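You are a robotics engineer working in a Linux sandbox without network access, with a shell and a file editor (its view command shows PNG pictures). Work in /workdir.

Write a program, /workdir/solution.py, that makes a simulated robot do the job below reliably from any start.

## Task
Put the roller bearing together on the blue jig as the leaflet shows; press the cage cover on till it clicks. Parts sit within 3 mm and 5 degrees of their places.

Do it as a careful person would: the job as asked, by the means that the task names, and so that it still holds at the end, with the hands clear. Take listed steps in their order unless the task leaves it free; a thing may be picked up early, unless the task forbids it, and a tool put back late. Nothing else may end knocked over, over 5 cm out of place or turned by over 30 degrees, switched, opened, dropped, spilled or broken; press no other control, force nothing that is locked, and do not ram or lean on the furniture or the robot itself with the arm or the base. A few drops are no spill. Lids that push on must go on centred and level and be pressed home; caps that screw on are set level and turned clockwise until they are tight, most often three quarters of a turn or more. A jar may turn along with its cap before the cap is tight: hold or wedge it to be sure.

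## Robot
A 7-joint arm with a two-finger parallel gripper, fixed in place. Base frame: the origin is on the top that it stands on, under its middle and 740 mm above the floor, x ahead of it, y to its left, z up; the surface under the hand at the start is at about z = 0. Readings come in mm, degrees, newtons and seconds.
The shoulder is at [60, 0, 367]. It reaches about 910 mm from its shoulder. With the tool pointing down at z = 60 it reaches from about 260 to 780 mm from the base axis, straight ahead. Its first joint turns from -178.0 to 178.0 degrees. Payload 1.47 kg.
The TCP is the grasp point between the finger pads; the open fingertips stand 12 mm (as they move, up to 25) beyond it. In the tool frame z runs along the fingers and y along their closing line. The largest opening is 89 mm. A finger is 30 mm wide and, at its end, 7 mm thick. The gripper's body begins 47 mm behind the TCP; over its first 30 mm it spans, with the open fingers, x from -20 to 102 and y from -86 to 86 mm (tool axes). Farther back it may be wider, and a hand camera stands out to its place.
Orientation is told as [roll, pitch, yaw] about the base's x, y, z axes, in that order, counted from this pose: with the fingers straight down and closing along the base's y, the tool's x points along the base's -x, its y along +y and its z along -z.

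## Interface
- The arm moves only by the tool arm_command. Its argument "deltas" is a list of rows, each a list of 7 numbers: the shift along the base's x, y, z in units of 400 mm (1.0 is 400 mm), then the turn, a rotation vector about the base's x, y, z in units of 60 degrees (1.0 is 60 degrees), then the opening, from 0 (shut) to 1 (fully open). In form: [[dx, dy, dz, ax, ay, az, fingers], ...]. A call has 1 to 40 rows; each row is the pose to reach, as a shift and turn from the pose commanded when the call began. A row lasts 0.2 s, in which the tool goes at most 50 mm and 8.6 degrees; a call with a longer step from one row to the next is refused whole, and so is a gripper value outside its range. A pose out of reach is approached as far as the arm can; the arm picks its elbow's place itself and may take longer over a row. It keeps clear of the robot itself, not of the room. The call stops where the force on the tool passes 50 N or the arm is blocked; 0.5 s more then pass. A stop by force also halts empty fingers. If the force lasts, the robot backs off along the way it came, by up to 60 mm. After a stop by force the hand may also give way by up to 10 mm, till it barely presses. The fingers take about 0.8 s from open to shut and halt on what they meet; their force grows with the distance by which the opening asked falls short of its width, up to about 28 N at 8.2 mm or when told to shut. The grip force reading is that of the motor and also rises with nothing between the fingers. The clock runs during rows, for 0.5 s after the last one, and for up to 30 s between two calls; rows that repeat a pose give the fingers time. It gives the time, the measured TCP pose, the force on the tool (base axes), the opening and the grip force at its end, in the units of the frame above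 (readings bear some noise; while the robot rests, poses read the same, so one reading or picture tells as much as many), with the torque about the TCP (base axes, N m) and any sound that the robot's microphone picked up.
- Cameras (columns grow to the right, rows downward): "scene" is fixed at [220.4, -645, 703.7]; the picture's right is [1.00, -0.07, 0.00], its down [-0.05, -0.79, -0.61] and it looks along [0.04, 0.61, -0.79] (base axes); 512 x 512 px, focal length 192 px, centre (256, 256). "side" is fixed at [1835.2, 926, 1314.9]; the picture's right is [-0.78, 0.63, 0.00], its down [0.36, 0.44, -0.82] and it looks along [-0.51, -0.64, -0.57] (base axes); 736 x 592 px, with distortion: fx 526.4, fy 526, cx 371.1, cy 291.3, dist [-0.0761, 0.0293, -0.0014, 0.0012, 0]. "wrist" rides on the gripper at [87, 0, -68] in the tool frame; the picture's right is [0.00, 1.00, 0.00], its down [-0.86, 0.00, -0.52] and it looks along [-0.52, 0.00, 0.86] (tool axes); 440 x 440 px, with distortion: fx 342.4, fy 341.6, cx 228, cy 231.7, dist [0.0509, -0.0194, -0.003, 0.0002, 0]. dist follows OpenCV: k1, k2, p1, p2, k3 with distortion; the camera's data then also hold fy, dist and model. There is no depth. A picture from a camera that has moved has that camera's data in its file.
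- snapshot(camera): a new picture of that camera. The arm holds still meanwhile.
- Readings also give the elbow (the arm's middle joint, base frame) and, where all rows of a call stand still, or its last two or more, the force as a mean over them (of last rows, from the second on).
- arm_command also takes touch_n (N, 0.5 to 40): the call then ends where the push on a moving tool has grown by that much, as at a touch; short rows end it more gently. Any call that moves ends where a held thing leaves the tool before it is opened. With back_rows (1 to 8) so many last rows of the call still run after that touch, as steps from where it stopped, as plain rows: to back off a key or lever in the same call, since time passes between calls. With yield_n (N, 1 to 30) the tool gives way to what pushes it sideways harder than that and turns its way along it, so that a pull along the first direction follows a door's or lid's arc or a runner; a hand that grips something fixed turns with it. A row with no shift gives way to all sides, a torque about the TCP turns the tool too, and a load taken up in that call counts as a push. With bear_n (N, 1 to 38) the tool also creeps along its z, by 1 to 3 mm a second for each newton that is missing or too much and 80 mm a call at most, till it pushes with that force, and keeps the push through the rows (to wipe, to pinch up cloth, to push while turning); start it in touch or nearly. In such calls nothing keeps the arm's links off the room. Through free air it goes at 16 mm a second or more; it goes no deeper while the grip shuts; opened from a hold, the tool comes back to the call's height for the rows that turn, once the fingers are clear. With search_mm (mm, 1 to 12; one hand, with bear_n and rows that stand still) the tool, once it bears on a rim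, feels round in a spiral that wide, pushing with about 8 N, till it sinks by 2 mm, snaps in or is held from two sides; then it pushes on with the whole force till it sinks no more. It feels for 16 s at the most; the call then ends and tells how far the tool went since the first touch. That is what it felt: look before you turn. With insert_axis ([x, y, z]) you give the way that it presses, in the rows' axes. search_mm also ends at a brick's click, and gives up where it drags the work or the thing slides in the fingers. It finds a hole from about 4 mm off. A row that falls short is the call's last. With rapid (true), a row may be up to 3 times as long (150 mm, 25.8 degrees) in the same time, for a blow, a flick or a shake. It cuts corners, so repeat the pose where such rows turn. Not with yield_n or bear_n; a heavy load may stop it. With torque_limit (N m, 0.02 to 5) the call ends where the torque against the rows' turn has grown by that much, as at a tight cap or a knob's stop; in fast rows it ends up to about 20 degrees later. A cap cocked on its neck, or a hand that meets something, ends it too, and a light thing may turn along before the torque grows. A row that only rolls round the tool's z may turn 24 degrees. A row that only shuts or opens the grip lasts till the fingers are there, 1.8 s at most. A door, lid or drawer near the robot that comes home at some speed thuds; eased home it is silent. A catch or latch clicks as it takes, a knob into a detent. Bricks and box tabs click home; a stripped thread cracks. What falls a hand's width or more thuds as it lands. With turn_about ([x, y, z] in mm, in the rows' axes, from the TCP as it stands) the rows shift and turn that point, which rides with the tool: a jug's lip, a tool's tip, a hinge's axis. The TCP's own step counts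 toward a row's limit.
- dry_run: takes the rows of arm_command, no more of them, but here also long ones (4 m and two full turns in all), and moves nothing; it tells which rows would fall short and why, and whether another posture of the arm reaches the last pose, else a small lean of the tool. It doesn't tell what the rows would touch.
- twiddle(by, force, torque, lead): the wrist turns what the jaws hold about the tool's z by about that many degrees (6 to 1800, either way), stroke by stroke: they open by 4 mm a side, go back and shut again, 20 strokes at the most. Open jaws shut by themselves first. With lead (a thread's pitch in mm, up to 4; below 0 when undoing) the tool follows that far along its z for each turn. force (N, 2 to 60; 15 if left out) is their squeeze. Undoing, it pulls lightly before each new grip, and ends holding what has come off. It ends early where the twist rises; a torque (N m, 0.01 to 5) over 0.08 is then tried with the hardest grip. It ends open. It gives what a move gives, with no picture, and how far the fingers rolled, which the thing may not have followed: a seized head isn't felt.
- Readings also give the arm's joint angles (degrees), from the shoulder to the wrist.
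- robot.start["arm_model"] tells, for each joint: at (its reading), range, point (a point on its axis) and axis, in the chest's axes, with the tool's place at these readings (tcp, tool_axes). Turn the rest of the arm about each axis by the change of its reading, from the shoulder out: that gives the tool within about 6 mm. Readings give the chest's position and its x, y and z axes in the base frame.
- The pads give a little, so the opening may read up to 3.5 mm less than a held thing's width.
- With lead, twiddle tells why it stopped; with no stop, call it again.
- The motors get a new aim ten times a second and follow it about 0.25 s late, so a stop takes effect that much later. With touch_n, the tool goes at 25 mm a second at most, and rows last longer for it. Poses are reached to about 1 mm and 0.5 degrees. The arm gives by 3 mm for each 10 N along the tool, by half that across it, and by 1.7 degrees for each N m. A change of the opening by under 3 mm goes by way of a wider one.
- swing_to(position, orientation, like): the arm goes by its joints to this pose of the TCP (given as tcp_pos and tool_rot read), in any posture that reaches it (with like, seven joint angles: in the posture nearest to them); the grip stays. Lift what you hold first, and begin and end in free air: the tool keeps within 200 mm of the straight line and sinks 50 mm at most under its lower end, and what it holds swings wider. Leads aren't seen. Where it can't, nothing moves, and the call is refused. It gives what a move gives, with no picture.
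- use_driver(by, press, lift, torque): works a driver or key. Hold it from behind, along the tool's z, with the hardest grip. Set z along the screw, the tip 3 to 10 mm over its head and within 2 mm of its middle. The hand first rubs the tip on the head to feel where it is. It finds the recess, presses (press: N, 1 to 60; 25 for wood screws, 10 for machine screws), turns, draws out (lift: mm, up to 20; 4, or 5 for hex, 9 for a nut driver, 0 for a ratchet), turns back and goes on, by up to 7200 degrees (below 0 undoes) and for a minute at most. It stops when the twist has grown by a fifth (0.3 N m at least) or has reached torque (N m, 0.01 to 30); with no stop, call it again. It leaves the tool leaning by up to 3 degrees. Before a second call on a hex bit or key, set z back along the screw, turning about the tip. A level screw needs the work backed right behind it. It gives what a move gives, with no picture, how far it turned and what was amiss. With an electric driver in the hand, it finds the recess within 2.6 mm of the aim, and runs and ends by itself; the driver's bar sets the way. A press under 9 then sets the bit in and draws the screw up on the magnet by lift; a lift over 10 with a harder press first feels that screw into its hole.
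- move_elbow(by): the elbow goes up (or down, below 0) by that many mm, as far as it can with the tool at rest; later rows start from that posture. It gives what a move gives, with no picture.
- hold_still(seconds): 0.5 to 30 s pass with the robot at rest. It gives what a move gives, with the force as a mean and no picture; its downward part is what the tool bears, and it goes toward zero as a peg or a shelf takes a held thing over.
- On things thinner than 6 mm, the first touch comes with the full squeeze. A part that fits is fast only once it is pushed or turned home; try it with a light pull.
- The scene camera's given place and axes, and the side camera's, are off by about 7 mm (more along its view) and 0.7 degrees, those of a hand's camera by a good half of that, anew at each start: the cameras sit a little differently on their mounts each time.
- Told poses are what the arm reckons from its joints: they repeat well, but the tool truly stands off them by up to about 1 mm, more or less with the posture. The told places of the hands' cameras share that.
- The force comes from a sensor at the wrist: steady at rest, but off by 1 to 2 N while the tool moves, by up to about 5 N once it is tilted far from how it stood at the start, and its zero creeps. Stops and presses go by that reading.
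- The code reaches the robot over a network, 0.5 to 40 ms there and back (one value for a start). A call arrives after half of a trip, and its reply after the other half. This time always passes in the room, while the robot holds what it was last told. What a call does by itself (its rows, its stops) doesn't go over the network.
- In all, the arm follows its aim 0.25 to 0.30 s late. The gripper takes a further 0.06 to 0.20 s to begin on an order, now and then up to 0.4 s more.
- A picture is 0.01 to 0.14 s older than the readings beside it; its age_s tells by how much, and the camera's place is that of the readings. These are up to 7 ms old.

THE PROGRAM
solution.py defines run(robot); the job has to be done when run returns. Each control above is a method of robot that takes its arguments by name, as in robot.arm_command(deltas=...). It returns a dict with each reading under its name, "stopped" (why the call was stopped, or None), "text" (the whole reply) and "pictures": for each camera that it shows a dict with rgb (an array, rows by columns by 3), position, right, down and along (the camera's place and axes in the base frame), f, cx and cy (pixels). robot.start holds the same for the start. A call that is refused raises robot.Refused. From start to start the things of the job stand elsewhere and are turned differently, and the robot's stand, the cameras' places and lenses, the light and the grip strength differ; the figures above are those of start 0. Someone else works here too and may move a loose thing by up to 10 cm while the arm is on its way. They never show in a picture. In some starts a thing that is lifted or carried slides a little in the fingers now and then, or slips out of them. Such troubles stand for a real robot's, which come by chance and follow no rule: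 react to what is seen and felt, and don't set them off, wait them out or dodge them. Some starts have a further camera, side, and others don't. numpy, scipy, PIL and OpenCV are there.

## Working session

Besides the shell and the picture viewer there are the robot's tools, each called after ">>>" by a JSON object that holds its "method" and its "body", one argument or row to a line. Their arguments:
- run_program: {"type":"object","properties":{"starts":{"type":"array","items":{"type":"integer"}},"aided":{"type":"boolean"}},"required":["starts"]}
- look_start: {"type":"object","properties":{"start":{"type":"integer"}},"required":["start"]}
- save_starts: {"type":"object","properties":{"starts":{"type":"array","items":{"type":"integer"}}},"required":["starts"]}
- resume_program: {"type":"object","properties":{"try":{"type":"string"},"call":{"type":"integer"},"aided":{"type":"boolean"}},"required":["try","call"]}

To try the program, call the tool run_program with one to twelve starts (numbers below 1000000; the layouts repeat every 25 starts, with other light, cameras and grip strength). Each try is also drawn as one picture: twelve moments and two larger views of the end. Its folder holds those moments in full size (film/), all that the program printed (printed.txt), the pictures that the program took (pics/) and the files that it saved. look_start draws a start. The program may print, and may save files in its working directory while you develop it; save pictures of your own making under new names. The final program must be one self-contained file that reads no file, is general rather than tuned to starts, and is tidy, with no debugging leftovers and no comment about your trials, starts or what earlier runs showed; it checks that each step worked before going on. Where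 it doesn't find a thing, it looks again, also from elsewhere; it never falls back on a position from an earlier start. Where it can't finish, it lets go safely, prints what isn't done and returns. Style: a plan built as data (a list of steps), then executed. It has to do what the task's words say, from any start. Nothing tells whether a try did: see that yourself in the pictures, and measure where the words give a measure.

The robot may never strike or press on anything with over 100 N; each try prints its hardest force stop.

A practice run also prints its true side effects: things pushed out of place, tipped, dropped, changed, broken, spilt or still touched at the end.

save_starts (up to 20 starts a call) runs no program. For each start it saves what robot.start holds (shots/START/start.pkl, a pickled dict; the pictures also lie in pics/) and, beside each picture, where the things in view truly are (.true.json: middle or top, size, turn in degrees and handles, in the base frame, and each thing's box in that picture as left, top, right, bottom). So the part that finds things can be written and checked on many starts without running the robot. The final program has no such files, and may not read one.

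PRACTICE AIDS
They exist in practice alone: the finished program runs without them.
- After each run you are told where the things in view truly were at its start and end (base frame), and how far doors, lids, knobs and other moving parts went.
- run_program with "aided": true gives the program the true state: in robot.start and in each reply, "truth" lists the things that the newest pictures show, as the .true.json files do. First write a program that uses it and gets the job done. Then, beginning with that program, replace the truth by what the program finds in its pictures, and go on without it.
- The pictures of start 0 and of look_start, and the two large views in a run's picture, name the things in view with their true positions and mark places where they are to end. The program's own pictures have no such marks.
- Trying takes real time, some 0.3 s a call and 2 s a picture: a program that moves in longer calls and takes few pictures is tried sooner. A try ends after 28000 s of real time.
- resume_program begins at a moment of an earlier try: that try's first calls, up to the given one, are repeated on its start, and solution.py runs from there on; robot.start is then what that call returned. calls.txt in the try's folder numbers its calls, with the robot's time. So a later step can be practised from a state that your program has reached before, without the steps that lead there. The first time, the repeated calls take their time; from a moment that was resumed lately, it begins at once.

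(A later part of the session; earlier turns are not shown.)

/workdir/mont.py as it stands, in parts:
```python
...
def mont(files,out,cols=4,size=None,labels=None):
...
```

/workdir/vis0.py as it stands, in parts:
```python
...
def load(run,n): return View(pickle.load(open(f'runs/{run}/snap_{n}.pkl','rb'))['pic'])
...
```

```bash
cd /workdir; cat src/d_view.py src/e_find.py src/f_room.py src/dev.py; cat off.py t3.py
```

```text
# --------------------------------------------------------------------------- pictures

class View:
    """A wrist picture with its camera's pose, as brightness and two colour ratios (logarithms)."""

    def __init__(self, picture, offset, opening, mount):
        self.lens = picture
        told = np.array([picture["right"], picture["down"], picture["along"]], float).T
        self.told_axes = Rotation.from_matrix(told).as_matrix()
        self.told_pos = np.array(picture["position"], float) - offset
        red, green, blue = np.log(picture["rgb"].astype(np.float32) + 12).transpose(2, 0, 1)
        self.image = np.dstack([(red + green + blue) / 6, red - green, blue - green])
        self.mount(mount)
        self.open = self.beside_fingers(opening)

    def mount(self, error):
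        """Corrects the told pose by the mount's error: a shift and a turn in the camera's axes."""
        self.pos = self.told_pos + self.told_axes @ error[:3]
        self.axes = self.told_axes @ turn(*error[3:])

    def project(self, points):
        local = (points - self.pos) @ self.axes
        x, y = np.moveaxis(np.clip(local[..., :2] / np.maximum(local[..., 2:], 1), -2, 2), -1, 0)
        k1, k2, p1, p2, k3 = self.lens["dist"]
        r2 = np.minimum(x * x + y * y, 1.5)
        gain = 1 + r2 * (k1 + r2 * (k2 + r2 * k3))
        return np.stack([self.lens["f"] * (x * gain + 2 * p1 * x * y + p2 * (r2 + 2 * x * x)) + self.lens["cx"],
                         self.lens["fy"] * (y * gain + 2 * p2 * x * y + p1 * (r2 + 2 * y * y)) + self.lens["cy"]], -1)

    def beside_fingers(self, opening):
        """Mask of the pixels that the fingers leave free."""
        mask = np.zeros(self.image.shape[:2], np.uint8)
        mask[3:-3, 3:-3] = 1
        tool = self.told_axes @ CAMERA_AXES.T
        for side in (1, -1):
            corners = [(x * half, side * (opening / 2 + y), tip_length(opening) - back)
                       for back, half, thick in FINGER for x in (1, -1) for y in (-0.7, thick)]
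            pixels = self.project(self.told_pos + (corners - CAMERA_ON_TOOL) @ tool.T)
            cv2.fillConvexPoly(mask, cv2.convexHull(pixels.round().astype(np.int32)), 0)
        return mask

    def sees(self, pixels):
        return map_coordinates(self.open, [pixels[..., 1], pixels[..., 0]], order=0) > 0

    def on_plane(self, points):
        """The picture at a grid of points, and which of them it shows."""
        pixels = self.project(points).astype(np.float32)
        return (cv2.remap(self.image, pixels, None, cv2.INTER_LINEAR, borderMode=cv2.BORDER_REPLICATE),
                cv2.remap(self.open, pixels, None, cv2.INTER_NEAREST).astype(np.float32))

    def aim(self, z):
        """The point at height z in the middle of the picture."""
        return self.pos + self.axes[:, 2] * (z - self.pos[2]) / self.axes[2, 2]


def grid(centre, half, step):
    span = np.arange(-round(half / step), round(half / step) + 1) * step
    x, y = np.meshgrid(centre[0] + span, centre[1] + span)
    return np.dstack([x, y, np.full_like(x, centre[2])])


def placed(outline, pose):
    """Points and normals of an outline at a pose: x, y, z, tilt about x and y, yaw."""
    axes = turn(pose[3], pose[4]) @ turn(z=pose[5])
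    return outline[:, :3] @ axes.T + pose[:3], outline[:, 3:] @ axes.T


# --------------------------------------------------------------------------- finding things

# Colour ratios of the materials, counted from the table's, which takes out the light's cast.
TABLE, STEEL, BRASS, WOOD, BLUE = (0, 0), (0.31, 0.16), (0.51, -0.42), (0.52, -0.12), (-0.09, 0.6)


def likeness(colours, material, spread=0.11):
    return np.exp(-np.sum((colours - np.float32(material)) ** 2, -1) / (2 * spread ** 2))


class Plane:
    """A picture as it would look from straight above if all it shows lay at one height."""

    def __init__(self, view, centre, half):
        self.step = max(0.4, np.linalg.norm(view.pos - centre) / view.lens["f"])
        self.points = grid(centre, half, self.step)
        self.image, self.shown = view.on_plane(self.points)
        smooth = cv2.GaussianBlur(self.image, (0, 0), 0.7)
        dx, dy = (cv2.Sobel(smooth, cv2.CV_32F, *order, scale=1 / 8) for order in ((1, 0), (0, 1)))
        xx, yy, xy = (cv2.GaussianBlur((a * b).sum(2), (0, 0), 0.7) for a, b in ((dx, dx), (dy, dy), (dx, dy)))
        strength = (xx + yy + 4e-4) / np.maximum(self.shown, 1e-6)
        self.edge = (xx - yy) / strength, 2 * xy / strength

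    def gather(self, layer, points, weights=1.0):
        """At each place, the mean of a layer over the points laid round that place."""
        reach = int(np.abs(points[:, :2]).max() / self.step) + 2
        kernel = np.zeros((2 * reach + 1,) * 2, np.float32)
        cell, rest = np.divmod(points[:, :2] / self.step + reach, 1)
        for corner in product((0, 1), repeat=2):
            share = np.prod(np.where(corner, rest, 1 - rest), 1)
            np.add.at(kernel, tuple((cell + corner).astype(int).T[::-1]), weights * share / len(points))
        return cv2.filter2D(layer, -1, kernel, borderType=cv2.BORDER_CONSTANT)

    def mean(self, layer, points):
        return self.gather(layer * self.shown, points) / np.maximum(self.gather(self.shown, points), 0.3)

    def match(self, outline, yaw=0.0):
        """At each place, how well the picture's edges run along an outline (1 is best)."""
        points, normals = placed(outline, [0, 0, 0, 0, 0, yaw])
        double = 2 * np.arctan2(normals[:, 1], normals[:, 0])
        along = self.gather(self.edge[0], points, np.cos(double)) + self.gather(self.edge[1], points, np.sin(double))
        return along / np.maximum(self.gather(self.shown, points), 0.8)

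    def peaks(self, score, least):
        tops = (score == cv2.dilate(score, np.ones((9, 9)))) & (score > least)
        return sorted(zip(*np.nonzero(tops)), key=lambda cell: -score[cell])[:40]


@dataclass(eq=False)
class Sighting:
    pose: np.ndarray        # of the top face: x, y, z, tilt about x and y, yaw
    score: float

    @property
    def top(self):
        return self.pose[:3]


def spot_jig(view):
    """The jig's dark disc with the white post, or None."""
    plane = Plane(view, view.aim(DISC), 300)
    score = plane.match(circles((58, 0), count=120))
    light = plane.image[..., 0]
    post = plane.mean(light, circles((4, 0), (9, 0))) - plane.mean(light, circles((35, 0), (50, 0)))
    cells = plane.peaks(score * (post > 0.1), 0.5)
    return Sighting(np.r_[plane.points[cells[0]], 0, 0, 0], score[cells[0]]) if cells else None


def spot(kind, view, centre, half, table_colour):
    """Where a picture shows this kind of part with its top at the height of centre."""
    plane = Plane(view, centre, half + kind.radius + 14)
    colours = plane.image[..., 1:] - table_colour
    yaws = np.arange(0, kind.period, 5) if kind.period else [0]
    scores = np.array([plane.match(kind.outline, yaw) for yaw in yaws])
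    score = scores.max(0)
    if kind is ROLLER:
        score *= plane.mean(likeness(colours, STEEL), circles((2, 0), (5, 0))) > 0.4
        score *= plane.mean(likeness(colours, STEEL), circles((12, 0))) < 0.5
    elif kind in (FLAT, INNER):
        raised = plane.mean(likeness(colours, WOOD), circles((38, 0), (43, 0))) > 0.3
        score *= raised == (kind is FLAT and centre[2] > 14)
    return [Sighting(np.r_[plane.points[cell], 0, 0, yaws[scores[(slice(None), *cell)].argmax()]], score[cell])
            for cell in plane.peaks(score, 0.3) if apart(plane.points[cell], centre) < half * 1.42]


# --------------------------------------------------------------------------- the room

MAP_STEP = 5.0
MAP = grid([330.0, 0.0, 0.0], 900, MAP_STEP)
BASE_PLATE = np.array([[-137.0, -128.0, 70.0], [137.0, 213.0, 100.0]])
LEAFLET_WIDTH, LEAFLET_DEPTH, LEAFLET_HEIGHT, LEAFLET_SLOPE = 420.0, 193.0, 265.0, np.tan(np.radians(30))


def map_cell(points):
    cell = np.rint((points[..., :2] - MAP[0, 0, :2]) / MAP_STEP).astype(int).clip(0, len(MAP) - 1)
    return cell[..., 1], cell[..., 0]


def plate_gap(points):
    """How far points are from the plate that the robot stands on."""
    return np.linalg.norm(points - np.clip(points, *BASE_PLATE), axis=-1)


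class Room:
    """What the overview pictures show: the bare table, and where the leaflet stands."""

    def __init__(self, views, table_colour):
        bare, seen = np.zeros((2, *MAP.shape[:2]), np.float32)
        for view in views:
            image, shown = view.on_plane(MAP)
            shown *= np.linalg.norm(MAP - view.pos, axis=2) < 700
            bare = np.maximum(bare, shown * likeness(image[..., 1:] - table_colour, TABLE))
            seen = np.maximum(seen, shown)
        self.bare = bare > 0.5
        seen *= plate_gap(MAP + UP * 85) > 30
        self.front, self.facing, self.certainty = self.find_leaflet(seen * np.where(self.bare, -1, 1))

    @staticmethod
    def find_leaflet(covered):
        """The middle of its lower edge and the way it faces: covered behind, bare in front and beside."""
        half = LEAFLET_WIDTH / 2
        patches = [(0.3, (-120, -5), (-half + 5, half - 5)), (0.2, (-20, -3), (-half + 5, half - 5)),
                   (-0.3, (3, 20), (-half, half)),
                   (-0.1, (-40, 0), (half + 4, half + 25)), (-0.1, (-40, 0), (-half - 25, -half - 4))]
        around = grid([0, 0, 0], 280, MAP_STEP)
        best = (None, None, 0.0)
        for yaw in range(0, 360, 2):
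            ahead, along = np.moveaxis(around @ turn(z=yaw), -1, 0)[:2]
            masks = [(w, (a[0] <= ahead) & (ahead <= a[1]) & (b[0] <= along) & (along <= b[1])) for w, a, b in patches]
            kernel = sum(w * mask / mask.sum() for w, mask in masks)
            score = cv2.filter2D(covered.astype(np.float32), -1, kernel, borderType=cv2.BORDER_CONSTANT)
            if score.max() > best[2]:
                best = (MAP.reshape(-1, 3)[score.argmax()], yaw, float(score.max()))
        return best

    def leaflet_gap(self, points):
        """How far points are from the leaflet's stand, at the least."""
        ahead, along, z = np.moveaxis((points - self.front) @ turn(z=self.facing), -1, 0)
        return np.max([(ahead + z * LEAFLET_SLOPE) / np.hypot(1, LEAFLET_SLOPE), -ahead - LEAFLET_DEPTH,
                       np.abs(along) - LEAFLET_WIDTH / 2, z - LEAFLET_HEIGHT], 0)

    def hides(self, view, point):
        """Whether the leaflet or the robot's plate stands between the camera and the point."""
        ray = np.linspace(view.pos, point, 80)
        return self.leaflet_gap(ray).min() < 4 or plate_gap(ray).min() < 1



# ---- development wrapper (not part of the final program) ----
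import pickle as _pk, time as _time, traceback as _tb
_real_run = run
class _Spy:
    def __init__(s, robot):
        s._r = robot; s.start = robot.start; s.Refused = robot.Refused; s._n = 0; s._last = robot.start; s._calls = 0
    def __getattr__(s, name):
        f = getattr(s._r, name)
        def call(**kw):
            r = f(**kw); s._calls += 1
            if name == 'snapshot':
                s._n += 1
                _pk.dump({'pic': r['pictures'][kw['camera']], 'last': {k: v for k, v in s._last.items() if k not in ('pictures', 'truth', 'arm_model')}, 'truth': r.get('truth')}, open(f'snap_{s._n}.pkl', 'wb'))
                print(f'  #{s._calls} snap {s._n}')
            elif name == 'dry_run':
                print(f'  #{s._calls} dry', r['text'].replace('\n', ' | ')[:160])
            else:
                s._last = r
                extra = {k: v for k, v in r.items() if k in ('heard', 'mean force') or 'reach' in k}
                opts = {k: v for k, v in kw.items() if k not in ('deltas', 'position', 'orientation', 'like')}
                print(f'  #{s._calls} {name[:5]} {len(kw.get("deltas", []))} {opts or ""} t{r["t"]} {r["tcp_pos"]} {r["tool_rot"]} F{r["ft_force"]} w{r["grip_width"]} g{r["grip_force"]} J{[round(x) for x in r["joint angles"]]} {(r["stopped"] or "")[:70]} {extra or ""}'.replace(', ', ' '))
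            return r
        return call
def run(robot):
    t = _time.process_time()
    try:
        (_body if '_body' in globals() else _real_run)(_Spy(robot))
    except Exception:
        print('EXCEPTION', _tb.format_exc())
    print('cpu', round(_time.process_time() - t, 1))
    print("\n" * 3000)
import glob,pickle,sys,time,os
for f in sorted(glob.glob('/workdir/src/[a-z]_*.py')): exec(open(f).read())
from mont import mont
np.set_printoptions(precision=2,suppress=True,linewidth=200)
def snap(run,n): return pickle.load(open(f'/workdir/runs/{run}/snap_{n}.pkl','rb'))
def view(run,n,mount=np.zeros(6),d=np.zeros(3)):
    s=snap(run,n); v=View(s['pic'],d,s['last']['grip_width'] if 'last' in s else s['w'],np.array(mount,float)); v.s=s; return v
SURV=sorted(os.path.basename(d) for d in glob.glob('/workdir/runs/01[34]_*'))
def nsnap(run): return len(glob.glob(f'/workdir/runs/{run}/snap_*.pkl'))
def truth(vs):
    T={}
    for v in vs:
        for t in v.s['truth'] or []: T[(t['name'],round(t['centre'][0]/12),round(t['centre'][1]/12))]=t
    out=[]
    for t in T.values():
        if not any(o['name']==t['name'] and apart(o['centre'],t['centre'])<5 for o in out): out.append(t)
    return out
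def bgr(v): return v.lens['rgb'][:,:,::-1].copy()
from off import *
R=pickle.load(open('surv.pkl','rb')); ims=[]
NAMES={FLAT:'flat steel ring',CAGE:'pronged cage',ROLLER:'bearing roller',INNER:'ribbed inner ring',COVER:'cage cover',OUTER:'large outer ring'}
for run in SURV:
    vs=[view(run,n) for n in range(1,nsnap(run)+1)]; J,tc,S,T=R[run]; t0=time.time()
    room=Room(vs,tc); L=[t for t in T if t['name']=='leaflet'][0]; f=at(L['centre'],0)+heading(L['yaw']-90)*96.5
    e=(room.front-f)@turn(z=L['yaw']-90)
    line=f"{run[-3:]} {room.certainty:.2f} err {e[:2].round()} {wrap(room.facing-L['yaw']+90):.0f} {time.time()-t0:.1f}s"
    for k in NAMES:
        tt=[t for t in T if t['name']==NAMES[k]]
        ss=[(p,s,i) for p,s,i in S[k.name] if not room.hides(vs[i],p[:3]) and apart(p,J)>(85 if k is not ROLLER else 0) and (k is ROLLER or p[2]>15)]
        if k is ROLLER: ss=[(p,s,i) for p,s,i in ss if all(apart(p,t['centre'])>t['size'][0]/2+10 for t in T if 'ring' in t['name'] and 'rest' not in t['name'] or 'cage' in t['name']) and (apart(p,J)>95 or any(apart(p,t['centre'])<14 for t in tt))]
        good=[max([s for p,s,i in ss if apart(p,t['centre'])<14],default=0) for t in tt]
        bad=[(s,p[:2].round().tolist()) for p,s,i in ss if all(apart(p,t['centre'])>14 for t in tt)]
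        b=max(bad,default=(0,0)); line+=f' | {k.name.split()[-2:][0][:5]} {min(good):.2f}/{b[0]:.2f}'+(f'{b[1]}' if b[0]>min(good)-.2 else '')
    print(line,'gap',round(min((at(t['centre'],0)-f)@heading(L['yaw']-90) for t in T if t['name']!='leaflet')))
    im=cv2.cvtColor(room.bare.astype(np.uint8)*200,cv2.COLOR_GRAY2BGR); im[np.abs(room.leaflet_gap(MAP))<3]=(0,0,255); ims.append(im[::-1].copy())
mont(ims,'v/a.png',6,size=(300,300),labels=[r[-3:] for r in SURV])
```

```bash
cd /workdir; cat exp2lib.py; echo ------; cat cal1.py; echo ------; cat t2.py; echo -----; cat body.py; cat mont.py pr.sh sv.py; ls runs/012_start1 | head -50
```

```text
from scipy.ndimage import map_coordinates, gaussian_filter
from scipy.optimize import least_squares
CORR=np.array([-5.85,3.28,-1.7,-0.09,-0.08,0.2]); DW=np.array([0.61,-0.74,0.6]); ZT=1.3
def tip(w): return float(np.interp(w,[0,10,18,30,50,65,75,86,88.8],[24,24.7,25,24.7,22.8,19.9,17.1,13.2,12.1]))
class View:
    def __init__(s,pic,corr=CORR):
        s.pic=pic; s.rgb=pic['rgb']; u,_,v=np.linalg.svd(np.array([pic['right'],pic['down'],pic['along']]).T); C0=u@v
        s.p=np.array(pic['position'],float)-DW+C0@corr[:3]; s.C=C0@Rot.from_rotvec(np.radians(corr[3:6])).as_matrix()
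        f=s.rgb.astype(np.float32); s.ch=np.stack([.3*f.mean(2),f[...,1]-f[...,0],.7*(f[...,2]-f[...,1])])
    def proj(s,P):
        q=(np.asarray(P,float)-s.p)@s.C; x=q[...,0]/q[...,2]; y=q[...,1]/q[...,2]
        k1,k2,p1,p2,k3=s.pic['dist']; r2=x*x+y*y; g=1+r2*(k1+r2*(k2+r2*k3))
        return np.stack([s.pic['f']*(x*g+2*p1*x*y+p2*(r2+2*x*x))+s.pic['cx'],s.pic['fy']*(y*g+p1*(r2+2*y*y)+2*p2*x*y)+s.pic['cy']],-1)
def ring(r,z,n=72):
    t=np.linspace(0,2*np.pi,n,endpoint=False); return np.c_[r*np.cos(t),r*np.sin(t),np.full(n,z)],np.c_[np.cos(t),np.sin(t),np.zeros(n)]
def join(*o): return np.vstack([a for a,b in o]),np.vstack([b for a,b in o])
def cage_outline(ro=43.5,ri=33.6,rp=9.2,pitch=37.5):
    P=[];N=[]
    for k in range(8):
        M=Rz(45*k)
        for r,s in((ro,1),(ri,-1)):
            for t in np.radians(np.linspace(14.5,30.5,6)): P.append(M@[r*np.cos(t),r*np.sin(t),0]);N.append(M@[s*np.cos(t),s*np.sin(t),0])
        for t in np.radians([65,80,95,108,-65,-80,-95,-108]): P.append(M@[pitch+rp*np.cos(t),rp*np.sin(t),0]);N.append(M@[-np.cos(t),-np.sin(t),0])
    return np.array(P),np.array(N)
def place(o,x):
    M=Rot.from_rotvec([x[3],x[4],0],degrees=True).as_matrix()@Rz(x[5]); return o[0]@M.T+x[:3],o[1]@M.T
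def normals(v,P,N):
    uv=v.proj(P); t=v.proj(P+.01*np.cross(N,[0,0,1.]))-uv; n=np.c_[-t[:,1],t[:,0]]; n/=np.linalg.norm(n,axis=1)[:,None]
    return uv,n*np.sign(np.sum(n*(v.proj(P+.01*N)-uv),1))[:,None]
def edges(v,uv,n,w):
    s=np.arange(-w-2,w+2.01,.25); pts=uv[:,None]+s[None,:,None]*n[:,None]
    g=np.sqrt(sum(gaussian_filter(map_coordinates(c,[pts[...,1],pts[...,0]],order=1,mode='nearest'),(0,2.5),order=(0,1),mode='nearest')**2 for c in v.ch))*4
    k=g[:,8:-8].argmax(1)+8; i=np.arange(len(k)); a,b,c=g[i,k-1],g[i,k],g[i,k+1]; d=np.clip(.5*(a-c)/np.minimum(a-2*b+c,-1e-9),-1,1)
    return uv+(s[k]+d*.25)[:,None]*n,b*((b>=a)&(b>=c))
def fit(v,o,x,sig,widths=(8,4,2.5,2)):
    x=np.array(x,float); x0=x.copy(); sig=np.array(sig,float)+1e-4
    for w in widths:
        uv,n=normals(v,*place(o,x)); e,st=edges(v,uv,n,w); ok=(st>max(2,.3*np.median(st)))&(uv>4).all(1)&(uv<436).all(1)
        f=lambda y:np.r_[(np.sum((e-v.proj(place(o,y[:6])[0]))*n,1)-y[6])[ok],(y[:6]-x0)/sig*.5,y[6]]
        y=least_squares(f,np.r_[x,0],loss='soft_l1',f_scale=.4,x_scale=np.r_[np.minimum(sig,1),1]).x; x=y[:6]
    r=f(y)[:-7]; print('   fit',np.round(y,2).tolist(),'ok',ok.mean().round(2),'res',np.median(np.abs(r)).round(2))
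    return x
def look(a,name=None): return View(a.snap(name=name)['pictures']['wrist'])
def goto(a,p,yaw,**kw):
    p=np.array(p,float); spin=(yaw-az(p)+180)%360-180
    travel(a,p,0,spin,**kw)
def locate(a,xy,ztop,o,yaw,name,h=120,back=55,yaw0=0):
    e=np.array([np.cos(np.radians(yaw)),np.sin(np.radians(yaw))])
    goto(a,[*(xy-back*e),ztop+h],yaw,show=False); v=look(a,name)
    return fit(v,o,[*xy,ztop,0,0,yaw0],[5,5,0,0,0,10 if len(o[0])==160 else 0])
def settle(a,p,n=2):
    for i in range(n):
        e=np.array(p)-a.last['tcp_pos']
        if np.abs(e).max()<.2: break
        a.move(a.p+e)
ROLL=ring(8.5,-.8,48); FLAT=join(ring(32.3,-.2),ring(20.3,-.3)); INNER=join(ring(32.3,-.2),ring(20,-1)); COVER=join(ring(43.4,-.1),ring(33.5,-.1)); OUTER=join(ring(55,-1.2),ring(46.5,-2)); CAGE=cage_outline()
J=np.array([450.42,-240.91])-DW[:2]; ZD=23.3
------
from vis0 import *
import sys
np.set_printoptions(precision=2,suppress=True,linewidth=200)
run=sys.argv[1]; fixf=float(sys.argv[2])
D=[pickle.load(open(f'runs/{run}/snap_c{k}.pkl','rb')) for k in range(20)]
vs=[View(d['pic']) for d in D]
st=pickle.load(open('shots/1/start.pkl','rb'))
th=np.linspace(0,2*np.pi,72,endpoint=False)
x=np.r_[0,0,0,0,0,0,450.7,-241.7,57.5,12,19.7,32,0,0,1.5,20,0,70,0,1]
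def profs(x): return [[(x[8],x[9]),(x[8],x[15]-0.7),(x[8]-0.7,x[15])],[(x[10],x[15]),(x[10],x[11]-x[14]),(x[10]-x[14],x[11])]]
def square(v,x):
    t=np.linspace(-60,60,15); U=[];N=[]
    for k in range(4):
        a=np.radians(x[16]+90*k); e=np.array([np.cos(a),np.sin(a)]); g=np.array([-e[1],e[0]])
        uv=np.array([v.proj(np.c_[x[6:8]+h*e+t[:,None]*g,np.full(15,z)]) for h,z in [(x[17],x[15]-22),(x[17],x[9]-1),(x[17]-1,x[9])]])
        d=uv[0,-1]-uv[0,0]; n=np.array([-d[1],d[0]])/np.linalg.norm(d)
        if n@(uv[0,7]-v.proj([*x[6:8],0]))<0:n=-n
        U.append(uv[np.argmax(uv@n,0),np.arange(15)]);N.append(np.tile(n,(15,1)))
    return np.vstack(U),np.vstack(N),0
def model(v,x,j): return square(v,x) if j==2 else outline(v,x[6:8],profs(x)[j],th)
def setv(v,x,i):
    v.set(x[:6]); v.pic['f']=342.4*x[19]; v.pic['fy']=341.6*x[19]
S=np.zeros((20,3))
for w in (22,12,6,3,2.5):
    obs=[]
    for i,v in enumerate(vs):
        setv(v,x,i); v.p=v.p+S[i]; f=v.rgb.astype(float)
        for j,(ch,pol) in enumerate([(f[...,2]-f[...,0],1),(f.mean(2),-1),(f[...,2]-f[...,1],-1)]):
            if w>10 and j!=1: continue
            uv,n,k=model(v,x,j); e,stn=edges(ch,uv,n,w,pol)
            ok=(stn>0.4*np.median(stn))&(uv>5).all(1)&(uv<435).all(1); obs.append((i,j,e[ok],n[ok],ok))
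    x0=x.copy()
    def res(y,split=False):
        x=y[:20];S=y[20:].reshape(-1,3)
        out=[]
        for i,j,e,n,ok in obs:
            setv(vs[i],x,i); vs[i].p=vs[i].p+S[i]; uv,_,_=model(vs[i],x,j); out.append(np.sum((e-uv[ok])*n,1)-x[[12,13,18][j]])
        return out if split else np.r_[np.concatenate(out),(x[14]-1.5)*100,(x[19]-1)*(1e4 if w>10 else fixf),(x[8:19]-x0[8:19])*(100 if w>10 else .01),S.ravel()*1.5]
    y=least_squares(res,np.r_[x,S.ravel()],loss='soft_l1',f_scale=.7,max_nfev=8,x_scale='jac').x; x=y[:20];S=y[20:].reshape(-1,3)
print(x,x[19].round(4),np.median(np.abs(res(y))))
for i,d in enumerate(D):
    p,R=d['cmd']; w=d['pic']; Rt=Rot.from_euler('xyz',d['rot'],degrees=True).as_matrix()@np.diag([-1,1,-1])
    print(i,'S',S[i],'tcp-cmd',d['tcp']-p,Rot.from_matrix(Rt@R.T).as_rotvec(degrees=True),'cam in cmd',R.T@(w['position']-p),'cam in told',Rt.T@(w['position']-d['tcp']))
------
from off import *
NAMES={FLAT:'flat steel ring',CAGE:'pronged cage',ROLLER:'bearing roller',INNER:'ribbed inner ring',COVER:'cage cover',OUTER:'large outer ring'}
t0=time.time(); R={}
for run in SURV:
    vs=[view(run,n) for n in range(1,nsnap(run)+1)]; T=truth(vs)
    js=[(spot_jig(v),v) for v in vs]; js=sorted([j for j in js if j[0]],key=lambda j:-j[0].score)
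    J,v=js[0]; im,sh=v.on_plane(grid(at(J.top,0),200,4)); tc=np.median(im[sh>0],0)[1:]
    line=f'{run[-3:]} jig {J.top[:2].round()} {J.score:.2f} n{len(js)} false {[round(float(j.score),2) for j,_ in js if apart(j.top,J.top)>20]}'
    S={}
    for k in NAMES:
        S[k.name]=[(s.pose,s.score,i) for i,v in enumerate(vs) for z in (k.rests if k is not ROLLER else (1,)) for s in spot(k,v,v.aim(z+k.height),280,tc)]
        tt=[t for t in T if t['name']==NAMES[k]]
        good=[max([s for p,s,i in S[k.name] if apart(p,t['centre'])<14 and abs(p[2]-t['foot_top_z'][1])<5],default=0) for t in tt]
        bad=[s for p,s,i in S[k.name] if all(apart(p,t['centre'])>14 or abs(p[2]-t['foot_top_z'][1])>5 for t in tt)]
        line+=f' | {k.name.split()[-2:][0][:5]} {min(good):.2f}/{max(bad,default=0):.2f}'+(f' n{len(tt)}' if k is ROLLER else '')
    R[run]=(J.pose,tc,S,T); print(line)
pickle.dump(R,open('surv.pkl','wb')); print(time.time()-t0)
-----
def _body(robot):
    a=Arm(robot); a.rise_to(420); a.swing(Pose(a.pose.pos,azimuth(a.pose.pos))); a.grip(WIDEST)
    def go(az,r,z,lean):
        a.swing(Pose(at(SHOULDER,z)+heading(az)*r,az,lean)); robot.snapshot(camera='wrist')
    for az in range(-90,91,30): go(az,420,350,20)
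    for az in range(90,-91,-30): go(az,300,350,3)
    for az in range(-75,76,25): go(az,600,350,31)
import sys,cv2,numpy as np
def mont(files,out,cols=4,size=None,labels=None):
    ims=[]
    for i,f in enumerate(files):
        im=cv2.imread(f) if isinstance(f,str) else f.copy()
        if size: im=cv2.resize(im,size,interpolation=cv2.INTER_AREA if size[0]<im.shape[1] else cv2.INTER_CUBIC)
        cv2.putText(im,str(labels[i] if labels else i),(4,16),0,0.55,(0,255,255),2)
        ims.append(im)
    h=max(i.shape[0] for i in ims);w=max(i.shape[1] for i in ims)
    rows=(len(ims)+cols-1)//cols
    M=np.zeros((rows*h,cols*w,3),np.uint8)
    for k,im in enumerate(ims):
        M[k//cols*h:k//cols*h+im.shape[0],k%cols*w:k%cols*w+im.shape[1]]=im
    cv2.imwrite(out,M)
#!/bin/bash
sed -e "s/J \[[^]]*\]//; s/, \"joints allow a turn about the tool's z of\": \[[^]]*\]//; s/\"joints allow a turn about the tool's z of\": \[[^]]*\],\? \?//; s/ None / /; s/ \[\]$//; s/{}//; s/: the force on the tool changed by as much as was asked; the commanded pose now lies on the row's line, as far along as the tool got//; s/'stopped in row [0-9]*': \"[^\"]*\"//; s/, / /g" runs/$1/printed.txt | grep -v '^$' | cut -c1-${2:-220}
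from mont import *
import pickle,sys
run=sys.argv[1]; names=sys.argv[2:]
mont([pickle.load(open(f'runs/{run}/snap_{n}.pkl','rb'))['pic']['rgb'][:,:,::-1].copy() for n in names],'v/a.png',4,labels=names)
calls.txt
film
film.png
pics
printed.txt
snap_all.pkl
snap_co0.pkl
snap_co1.pkl
snap_co2.pkl
snap_co3.pkl
snap_co4.pkl
snap_co5.pkl
snap_co6.pkl
snap_in0.pkl
snap_in1.pkl
snap_in2.pkl
snap_in3.pkl
snap_in4.pkl
snap_in5.pkl
snap_ou0.pkl
snap_ou1.pkl
snap_ou2.pkl
snap_ou3.pkl
snap_ou4.pkl
snap_ou5.pkl
snap_ou6.pkl
snap_r2a.pkl
solution.py
```

View /workdir/start0/pics/000_side.png

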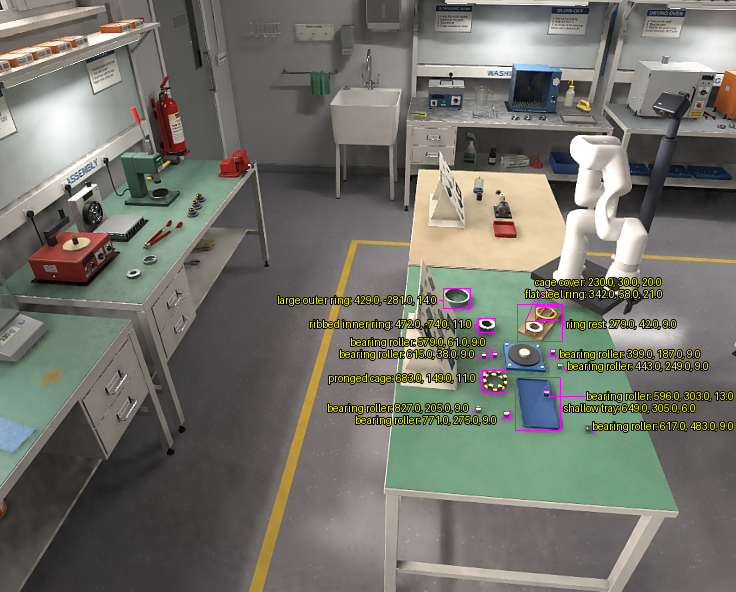

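```bash
cd /workdir; python sv.py 013_start100 1 2 3 4 5 6 7 11 12 17 18 19; cp v/a.png v/s1.png; ls runs/0{08,09,10,11}_start1 | grep snap | tr '\n' ' '; python - <<'E'
import pickle,numpy as np
R=pickle.load(open('/workdir/surv.pkl','rb'))
J,tc,S,T=R['013_start100']
for t in T: print({k:v for k,v in t.items() if k not in('box',)})
E
```

```text
snap_c0.pkl snap_c1.pkl snap_c10.pkl snap_c11.pkl snap_c12.pkl snap_c13.pkl snap_c14.pkl snap_c15.pkl snap_c16.pkl snap_c17.pkl snap_c18.pkl snap_c19.pkl snap_c2.pkl snap_c3.pkl snap_c4.pkl snap_c5.pkl snap_c6.pkl snap_c7.pkl snap_c8.pkl snap_c9.pkl snap_cage.pkl snap_cage2.pkl snap_cage3.pkl snap_cage4.pkl snap_cage5.pkl snap_cage6.pkl snap_cage7.pkl snap_cage8.pkl snap_cage9.pkl snap_flat.pkl snap_flat2.pkl snap_flat3.pkl snap_flat4.pkl snap_flat5.pkl snap_flat6.pkl snap_flat7.pkl snap_r0a.pkl snap_r0b.pkl snap_r0c.pkl snap_r0d.pkl snap_r0e.pkl snap_r1a.pkl snap_r1b.pkl snap_r1c.pkl snap_r1d.pkl snap_r1e.pkl snap_r2a.pkl snap_r2b.pkl snap_r2c.pkl snap_r2d.pkl snap_r2e.pkl snap_r3a.pkl snap_r3b.pkl snap_r3c.pkl snap_r3d.pkl snap_r3e.pkl snap_r4a.pkl snap_r4b.pkl snap_r4c.pkl snap_r4d.pkl snap_r4e.pkl snap_r5a.pkl snap_r5b.pkl snap_r5c.pkl snap_r5d.pkl snap_r5e.pkl snap_r6a.pkl snap_r6b.pkl snap_r6c.pkl snap_r6d.pkl snap_r6e.pkl snap_r7a.pkl snap_r7b.pkl snap_r7c.pkl snap_r7d.pkl snap_r7e.pkl snap_all.pkl snap_co0.pkl snap_co1.pkl snap_co2.pkl snap_co3.pkl snap_co4.pkl snap_co5.pkl snap_co6.pkl snap_in0.pkl snap_in1.pkl snap_in2.pkl snap_in3.pkl snap_in4.pkl snap_in5.pkl snap_r2a.pkl {'name': 'flat steel ring', 'centre': [342.0, 58.0, 21.0], 'size': [65.0, 65.0, 5.0], 'yaw': -166.0, 'tilt': 0, 'foot_top_z': [18.0, 23.0]}
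{'name': 'pronged cage', 'centre': [683.0, 149.0, 11.0], 'size': [87.0, 87.0, 22.0], 'yaw': 43.0, 'tilt': 0, 'foot_top_z': [0.0, 22.0]}
{'name': 'ribbed inner ring', 'centre': [472.0, -74.0, 11.0], 'size': [65.0, 65.0, 22.0], 'yaw': -85.0, 'tilt': 0, 'foot_top_z': [0.0, 22.0]}
{'name': 'large outer ring', 'centre': [429.0, -281.0, 14.0], 'size': [110.0, 110.0, 27.0], 'yaw': -41.0, 'tilt': 0, 'foot_top_z': [0.0, 27.0]}
{'name': 'bearing roller', 'centre': [443.0, 249.0, 9.0], 'size': [18.0, 18.0, 17.0], 'yaw': 141.0, 'tilt': 0, 'foot_top_z': [0.0, 17.0]}
{'name': 'bearing roller', 'centre': [617.0, 483.0, 9.0], 'size': [18.0, 18.0, 17.0], 'yaw': 20.0, 'tilt': 0, 'foot_top_z': [0.0, 17.0]}
{'name': 'bearing roller', 'centre': [399.0, 187.0, 9.0], 'size': [18.0, 18.0, 17.0], 'yaw': 133.0, 'tilt': 0, 'foot_top_z': [0.0, 17.0]}
{'name': 'bearing roller', 'centre': [615.0, 38.0, 9.0], 'size': [18.0, 18.0, 17.0], 'yaw': -5.0, 'tilt': 0, 'foot_top_z': [0.0, 17.0]}
{'name': 'bearing roller', 'centre': [827.0, 205.0, 9.0], 'size': [18.0, 18.0, 17.0], 'yaw': 84.0, 'tilt': 0, 'foot_top_z': [0.0, 17.0]}
{'name': 'bearing roller', 'centre': [771.0, 275.0, 9.0], 'size': [18.0, 18.0, 17.0], 'yaw': -79.0, 'tilt': 0, 'foot_top_z': [0.0, 17.0]}
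{'name': 'bearing roller', 'centre': [579.0, 61.0, 9.0], 'size': [18.0, 18.0, 17.0], 'yaw': 32.0, 'tilt': 0, 'foot_top_z': [0.0, 17.0]}
{'name': 'bearing roller', 'centre': [596.0, 303.0, 13.0], 'size': [18.0, 18.0, 17.0], 'yaw': 133.0, 'tilt': 0, 'foot_top_z': [4.0, 21.0]}
{'name': 'cage cover', 'centre': [230.0, 30.0, 20.0], 'size': [87.0, 87.0, 5.0], 'yaw': -166.0, 'tilt': 0, 'foot_top_z': [18.0, 23.0]}
{'name': 'leaflet', 'centre': [729.0, -124.0, 133.0], 'size': [420.0, 193.0, 265.0], 'yaw': -136.0, 'tilt': 0, 'foot_top_z': [0.0, 265.0]}
{'name': 'ring rest', 'centre': [279.0, 42.0, 9.0], 'size': [220.0, 100.0, 18.0], 'yaw': -166.0, 'tilt': 0, 'foot_top_z': [0.0, 18.0]}
{'name': 'shallow tray', 'centre': [649.0, 305.0, 6.0], 'size': [220.0, 115.0, 11.0], 'yaw': -135.0, 'tilt': 0, 'foot_top_z': [0.0, 11.0]}
```

View /workdir/v/s1.png

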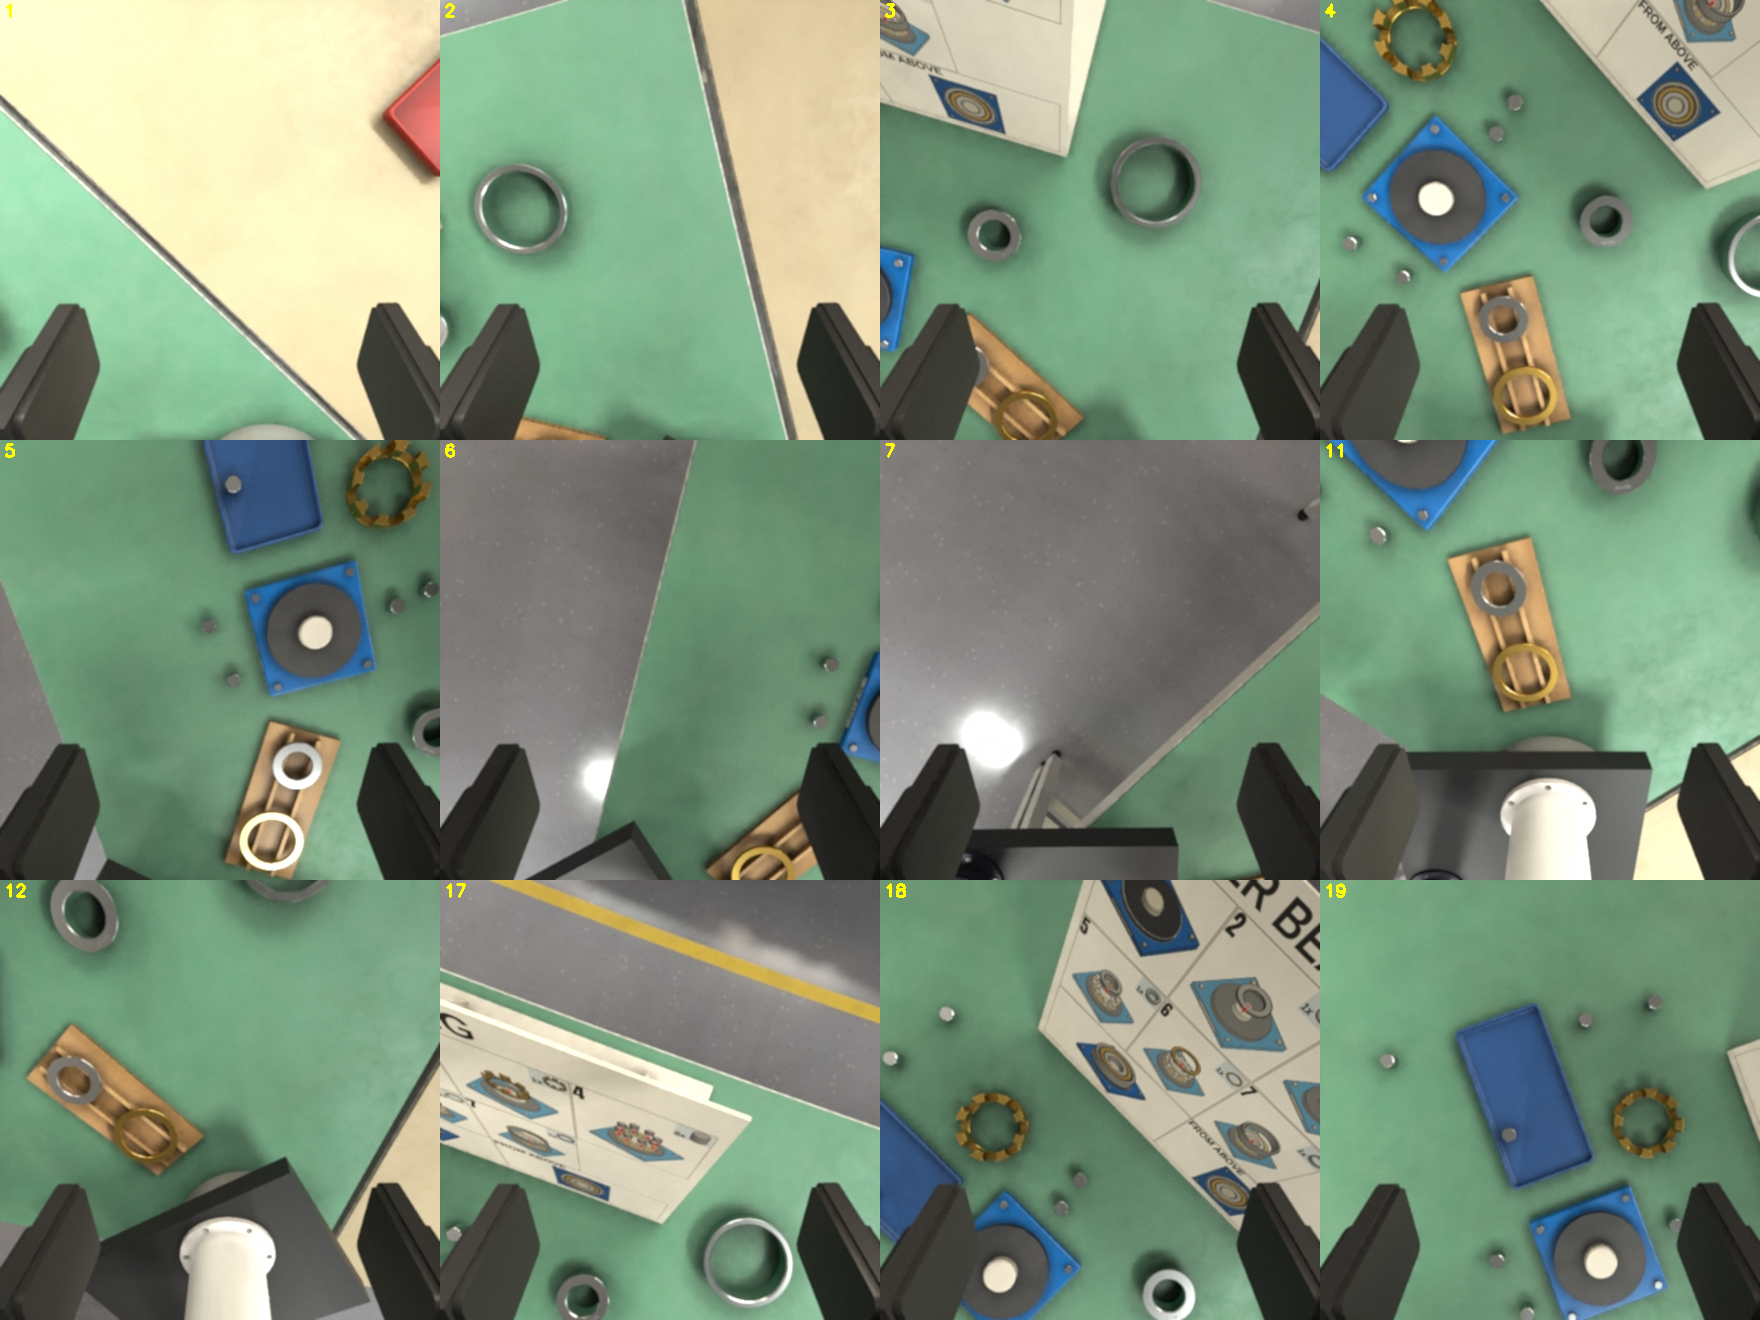

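```bash
cd /workdir; python - <<'E'
from mont import *
import pickle
L=[('009_start1',n) for n in 'flat flat2 flat3 flat4 flat5 flat7 cage cage3 cage4 cage6 cage9'.split()]+[('010_start1',n) for n in 'r0a r0b r0c r0d r0e r7e'.split()]+[('012_start1',n) for n in 'in2 in5 co2 co6 ou1 ou2 ou6'.split()]
ims=[];lab=[]
import os
for r,n in L:
    f=f'runs/{r}/snap_{n}.pkl'
    if not os.path.exists(f): f=f'runs/010_start1/snap_{n}.pkl'
    ims.append(pickle.load(open(f,'rb'))['pic']['rgb'][:,:,::-1].copy());lab.append(n)
mont(ims,'v/a.png',6,size=(320,320),labels=lab)
E
cat runs/012_start1/solution.py | sed -n '/^def run/,$p' | head -120
```

```text
def run(robot):
    try: body(robot)
    finally: print("\n"*3000)
from scipy.ndimage import map_coordinates, gaussian_filter
from scipy.optimize import least_squares
CORR=np.array([-5.85,3.28,-1.7,-0.09,-0.08,0.2]); DW=np.array([0.61,-0.74,0.6]); ZT=1.3
def tip(w): return float(np.interp(w,[0,10,18,30,50,65,75,86,88.8],[24,24.7,25,24.7,22.8,19.9,17.1,13.2,12.1]))
class View:
    def __init__(s,pic,corr=CORR):
        s.pic=pic; s.rgb=pic['rgb']; u,_,v=np.linalg.svd(np.array([pic['right'],pic['down'],pic['along']]).T); C0=u@v
        s.p=np.array(pic['position'],float)-DW+C0@corr[:3]; s.C=C0@Rot.from_rotvec(np.radians(corr[3:6])).as_matrix()
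        f=s.rgb.astype(np.float32); s.ch=np.stack([.3*f.mean(2),f[...,1]-f[...,0],.7*(f[...,2]-f[...,1])])
    def proj(s,P):
        q=(np.asarray(P,float)-s.p)@s.C; x=q[...,0]/q[...,2]; y=q[...,1]/q[...,2]
        k1,k2,p1,p2,k3=s.pic['dist']; r2=x*x+y*y; g=1+r2*(k1+r2*(k2+r2*k3))
        return np.stack([s.pic['f']*(x*g+2*p1*x*y+p2*(r2+2*x*x))+s.pic['cx'],s.pic['fy']*(y*g+p1*(r2+2*y*y)+2*p2*x*y)+s.pic['cy']],-1)
def ring(r,z,n=72):
    t=np.linspace(0,2*np.pi,n,endpoint=False); return np.c_[r*np.cos(t),r*np.sin(t),np.full(n,z)],np.c_[np.cos(t),np.sin(t),np.zeros(n)]
def join(*o): return np.vstack([a for a,b in o]),np.vstack([b for a,b in o])
def cage_outline(ro=43.5,ri=33.6,rp=9.2,pitch=37.5):
    P=[];N=[]
    for k in range(8):
        M=Rz(45*k)
        for r,s in((ro,1),(ri,-1)):
            for t in np.radians(np.linspace(14.5,30.5,6)): P.append(M@[r*np.cos(t),r*np.sin(t),0]);N.append(M@[s*np.cos(t),s*np.sin(t),0])
        for t in np.radians([65,80,95,108,-65,-80,-95,-108]): P.append(M@[pitch+rp*np.cos(t),rp*np.sin(t),0]);N.append(M@[-np.cos(t),-np.sin(t),0])
    return np.array(P),np.array(N)
def place(o,x):
    M=Rot.from_rotvec([x[3],x[4],0],degrees=True).as_matrix()@Rz(x[5]); return o[0]@M.T+x[:3],o[1]@M.T
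def normals(v,P,N):
    uv=v.proj(P); t=v.proj(P+.01*np.cross(N,[0,0,1.]))-uv; n=np.c_[-t[:,1],t[:,0]]; n/=np.linalg.norm(n,axis=1)[:,None]
    return uv,n*np.sign(np.sum(n*(v.proj(P+.01*N)-uv),1))[:,None]
def edges(v,uv,n,w):
    s=np.arange(-w-2,w+2.01,.25); pts=uv[:,None]+s[None,:,None]*n[:,None]
    g=np.sqrt(sum(gaussian_filter(map_coordinates(c,[pts[...,1],pts[...,0]],order=1,mode='nearest'),(0,2.5),order=(0,1),mode='nearest')**2 for c in v.ch))*4
    k=g[:,8:-8].argmax(1)+8; i=np.arange(len(k)); a,b,c=g[i,k-1],g[i,k],g[i,k+1]; d=np.clip(.5*(a-c)/np.minimum(a-2*b+c,-1e-9),-1,1)
    return uv+(s[k]+d*.25)[:,None]*n,b*((b>=a)&(b>=c))
def fit(v,o,x,sig,widths=(8,4,2.5,2)):
    x=np.array(x,float); x0=x.copy(); sig=np.array(sig,float)+1e-4
    for w in widths:
        uv,n=normals(v,*place(o,x)); e,st=edges(v,uv,n,w); ok=(st>max(2,.3*np.median(st)))&(uv>4).all(1)&(uv<436).all(1)
        f=lambda y:np.r_[(np.sum((e-v.proj(place(o,y[:6])[0]))*n,1)-y[6])[ok],(y[:6]-x0)/sig*.5,y[6]]
        y=least_squares(f,np.r_[x,0],loss='soft_l1',f_scale=.4,x_scale=np.r_[np.minimum(sig,1),1]).x; x=y[:6]
    r=f(y)[:-7]; print('   fit',np.round(y,2).tolist(),'ok',ok.mean().round(2),'res',np.median(np.abs(r)).round(2))
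    return x
def look(a,name=None): return View(a.snap(name=name)['pictures']['wrist'])
def goto(a,p,yaw,**kw):
    p=np.array(p,float); spin=(yaw-az(p)+180)%360-180
    travel(a,p,0,spin,**kw)
def locate(a,xy,ztop,o,yaw,name,h=120,back=55,yaw0=0):
    e=np.array([np.cos(np.radians(yaw)),np.sin(np.radians(yaw))])
    goto(a,[*(xy-back*e),ztop+h],yaw,show=False); v=look(a,name)
    return fit(v,o,[*xy,ztop,0,0,yaw0],[5,5,0,0,0,10 if len(o[0])==160 else 0])
def settle(a,p,n=2):
    for i in range(n):
        e=np.array(p)-a.last['tcp_pos']
        if np.abs(e).max()<.2: break
        a.move(a.p+e)
ROLL=ring(8.5,-.8,48); FLAT=join(ring(32.3,-.2),ring(20.3,-.3)); INNER=join(ring(32.3,-.2),ring(20,-1)); COVER=join(ring(43.4,-.1),ring(33.5,-.1)); OUTER=join(ring(55,-1.2),ring(46.5,-2)); CAGE=cage_outline()
J=np.array([450.42,-240.91])-DW[:2]; ZD=23.3
def body(robot):
    a=Arm(robot)
    zd=23.1; zt=1.1
    k=2; x,y,z0=227,-264,4
    th=45*k+1.5; yaw=(th+90-az(J)+90)%180-90+az(J)
    top=zt+z0+17; py=az((x,y))
    xx=locate(a,np.array([x,y],float),top,ROLL,py,f'r{k}a',h=80,back=20)
    zg=top-8+tip(17)
    goto(a,[*xx[:2],zg+15],py,g=34/88.8); touch(a,zg); settle(a,[*xx[:2],zg]); grip(a,0)
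    a.move(a.p+[0,0,60],hold=2)
    er=np.array([np.cos(np.radians(th)),np.sin(np.radians(th))])
    goto(a,[*(J+37.5*er),a.p[2]],yaw); zs=zd+22-8+tip(17); p=J+37.5*er
    a.move([*p,zs+20]); settle(a,[*p,zs+20],3); touch(a,zs-2,n=4); grip(a,24); a.move(a.p+[0,0,60])
    c=locate(a,J,zd+22,CAGE,0,'all',h=110,back=25)
    print('INNER')
    yaw=-30
    x=locate(a,np.array([458,-386.]),22+zt,INNER,yaw,'in0',h=110,back=25)
    goto(a,[*x[:2],80],yaw,g=78/88.8)
    zg=22+zt-4.3+tip(65)
    touch(a,zg); settle(a,[*x[:2],zg]); grip(a,0); look(a,'in1')
    a.move(a.p+[0,0,70],hold=2); look(a,'in2')
    zs=zd+27-4.3+tip(65)
    goto(a,[*J,zs+25],0); settle(a,[*J,zs+21],3); look(a,'in3')
    touch(a,zs-2,n=6); print('short',a.last['tcp_pos'][2]-zs); look(a,'in4')
    grip(a,72); a.move(a.p+[0,0,80]); look(a,'in5')
    print('COVER')
    yaw=1
    x=locate(a,np.array([729,-256.]),23+zt,COVER,yaw,'co0',h=110,back=25)
    goto(a,[*x[:2],80],yaw,g=1)
    zg=23+zt-4.3+tip(87)
    a.move([*x[:2],zg+8]); settle(a,[*x[:2],zg+8],3); look(a,'co1')
    touch(a,zg); grip(a,0); look(a,'co2')
    a.move(a.p+[0,0,60],hold=2); look(a,'co3')
    zs=zd+27-4.3+tip(87)
    goto(a,[*J,zs+25],c[5]-22.5); settle(a,[*J,zs+8],3); look(a,'co4')
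    
    for dz in (3,2,1.5,1,.5,0,-.5,-1,-1.5,-2,-3,-4): a.move([*a.p[:2],zs+dz],hold=2); print('PRESS',dz,a.last['tcp_pos'][2]-zs,a.last['mean force'],a.last.get('heard'))
    a.move([*a.p[:2],zs])
    look(a,'co5')
    grip(a,88.8); a.move(a.p+[0,0,60]); look(a,'co6')

    print('OUTER')
    yaw=-10
    x=locate(a,np.array([672,-107.]),27+zt,OUTER,yaw,'ou0',h=130,back=25)
    u=np.array([-np.sin(np.radians(yaw)),np.cos(np.radians(yaw))])*-50.75
    zg=27+zt-14+tip(8.5); g=x[:2]+u
    goto(a,[*g,80],yaw,g=26/88.8); touch(a,zg); settle(a,[*g,zg]); grip(a,0); look(a,'ou1')
    a.move(a.p+[0,0,15],hold=2); a.move(a.p+[0,0,55],hold=2); v=look(a,'ou2')
    t=a.last['tcp_pos']; fit(v,OUTER,[*(t[:2]-u),t[2]-tip(8.5)+14,0,0,0],[3,3,3,5,5,0])
    zs=zd+27-14+tip(8.5)
    goto(a,[*(J+u),zs+35],yaw); settle(a,[*(J+u),zs+32],3); v=look(a,'ou3')
    t=a.last['tcp_pos']; fit(v,OUTER,[*(t[:2]-u),t[2]-tip(8.5)+14,0,0,0],[3,3,3,5,5,0])
    touch(a,zs,n=4); print('short',a.last['tcp_pos'][2]-zs); look(a,'ou4')
    a.move(a.p+[0,0,1]); grip(a,20); look(a,'ou5'); a.move(a.p+[0,0,60]); look(a,'ou6')
```

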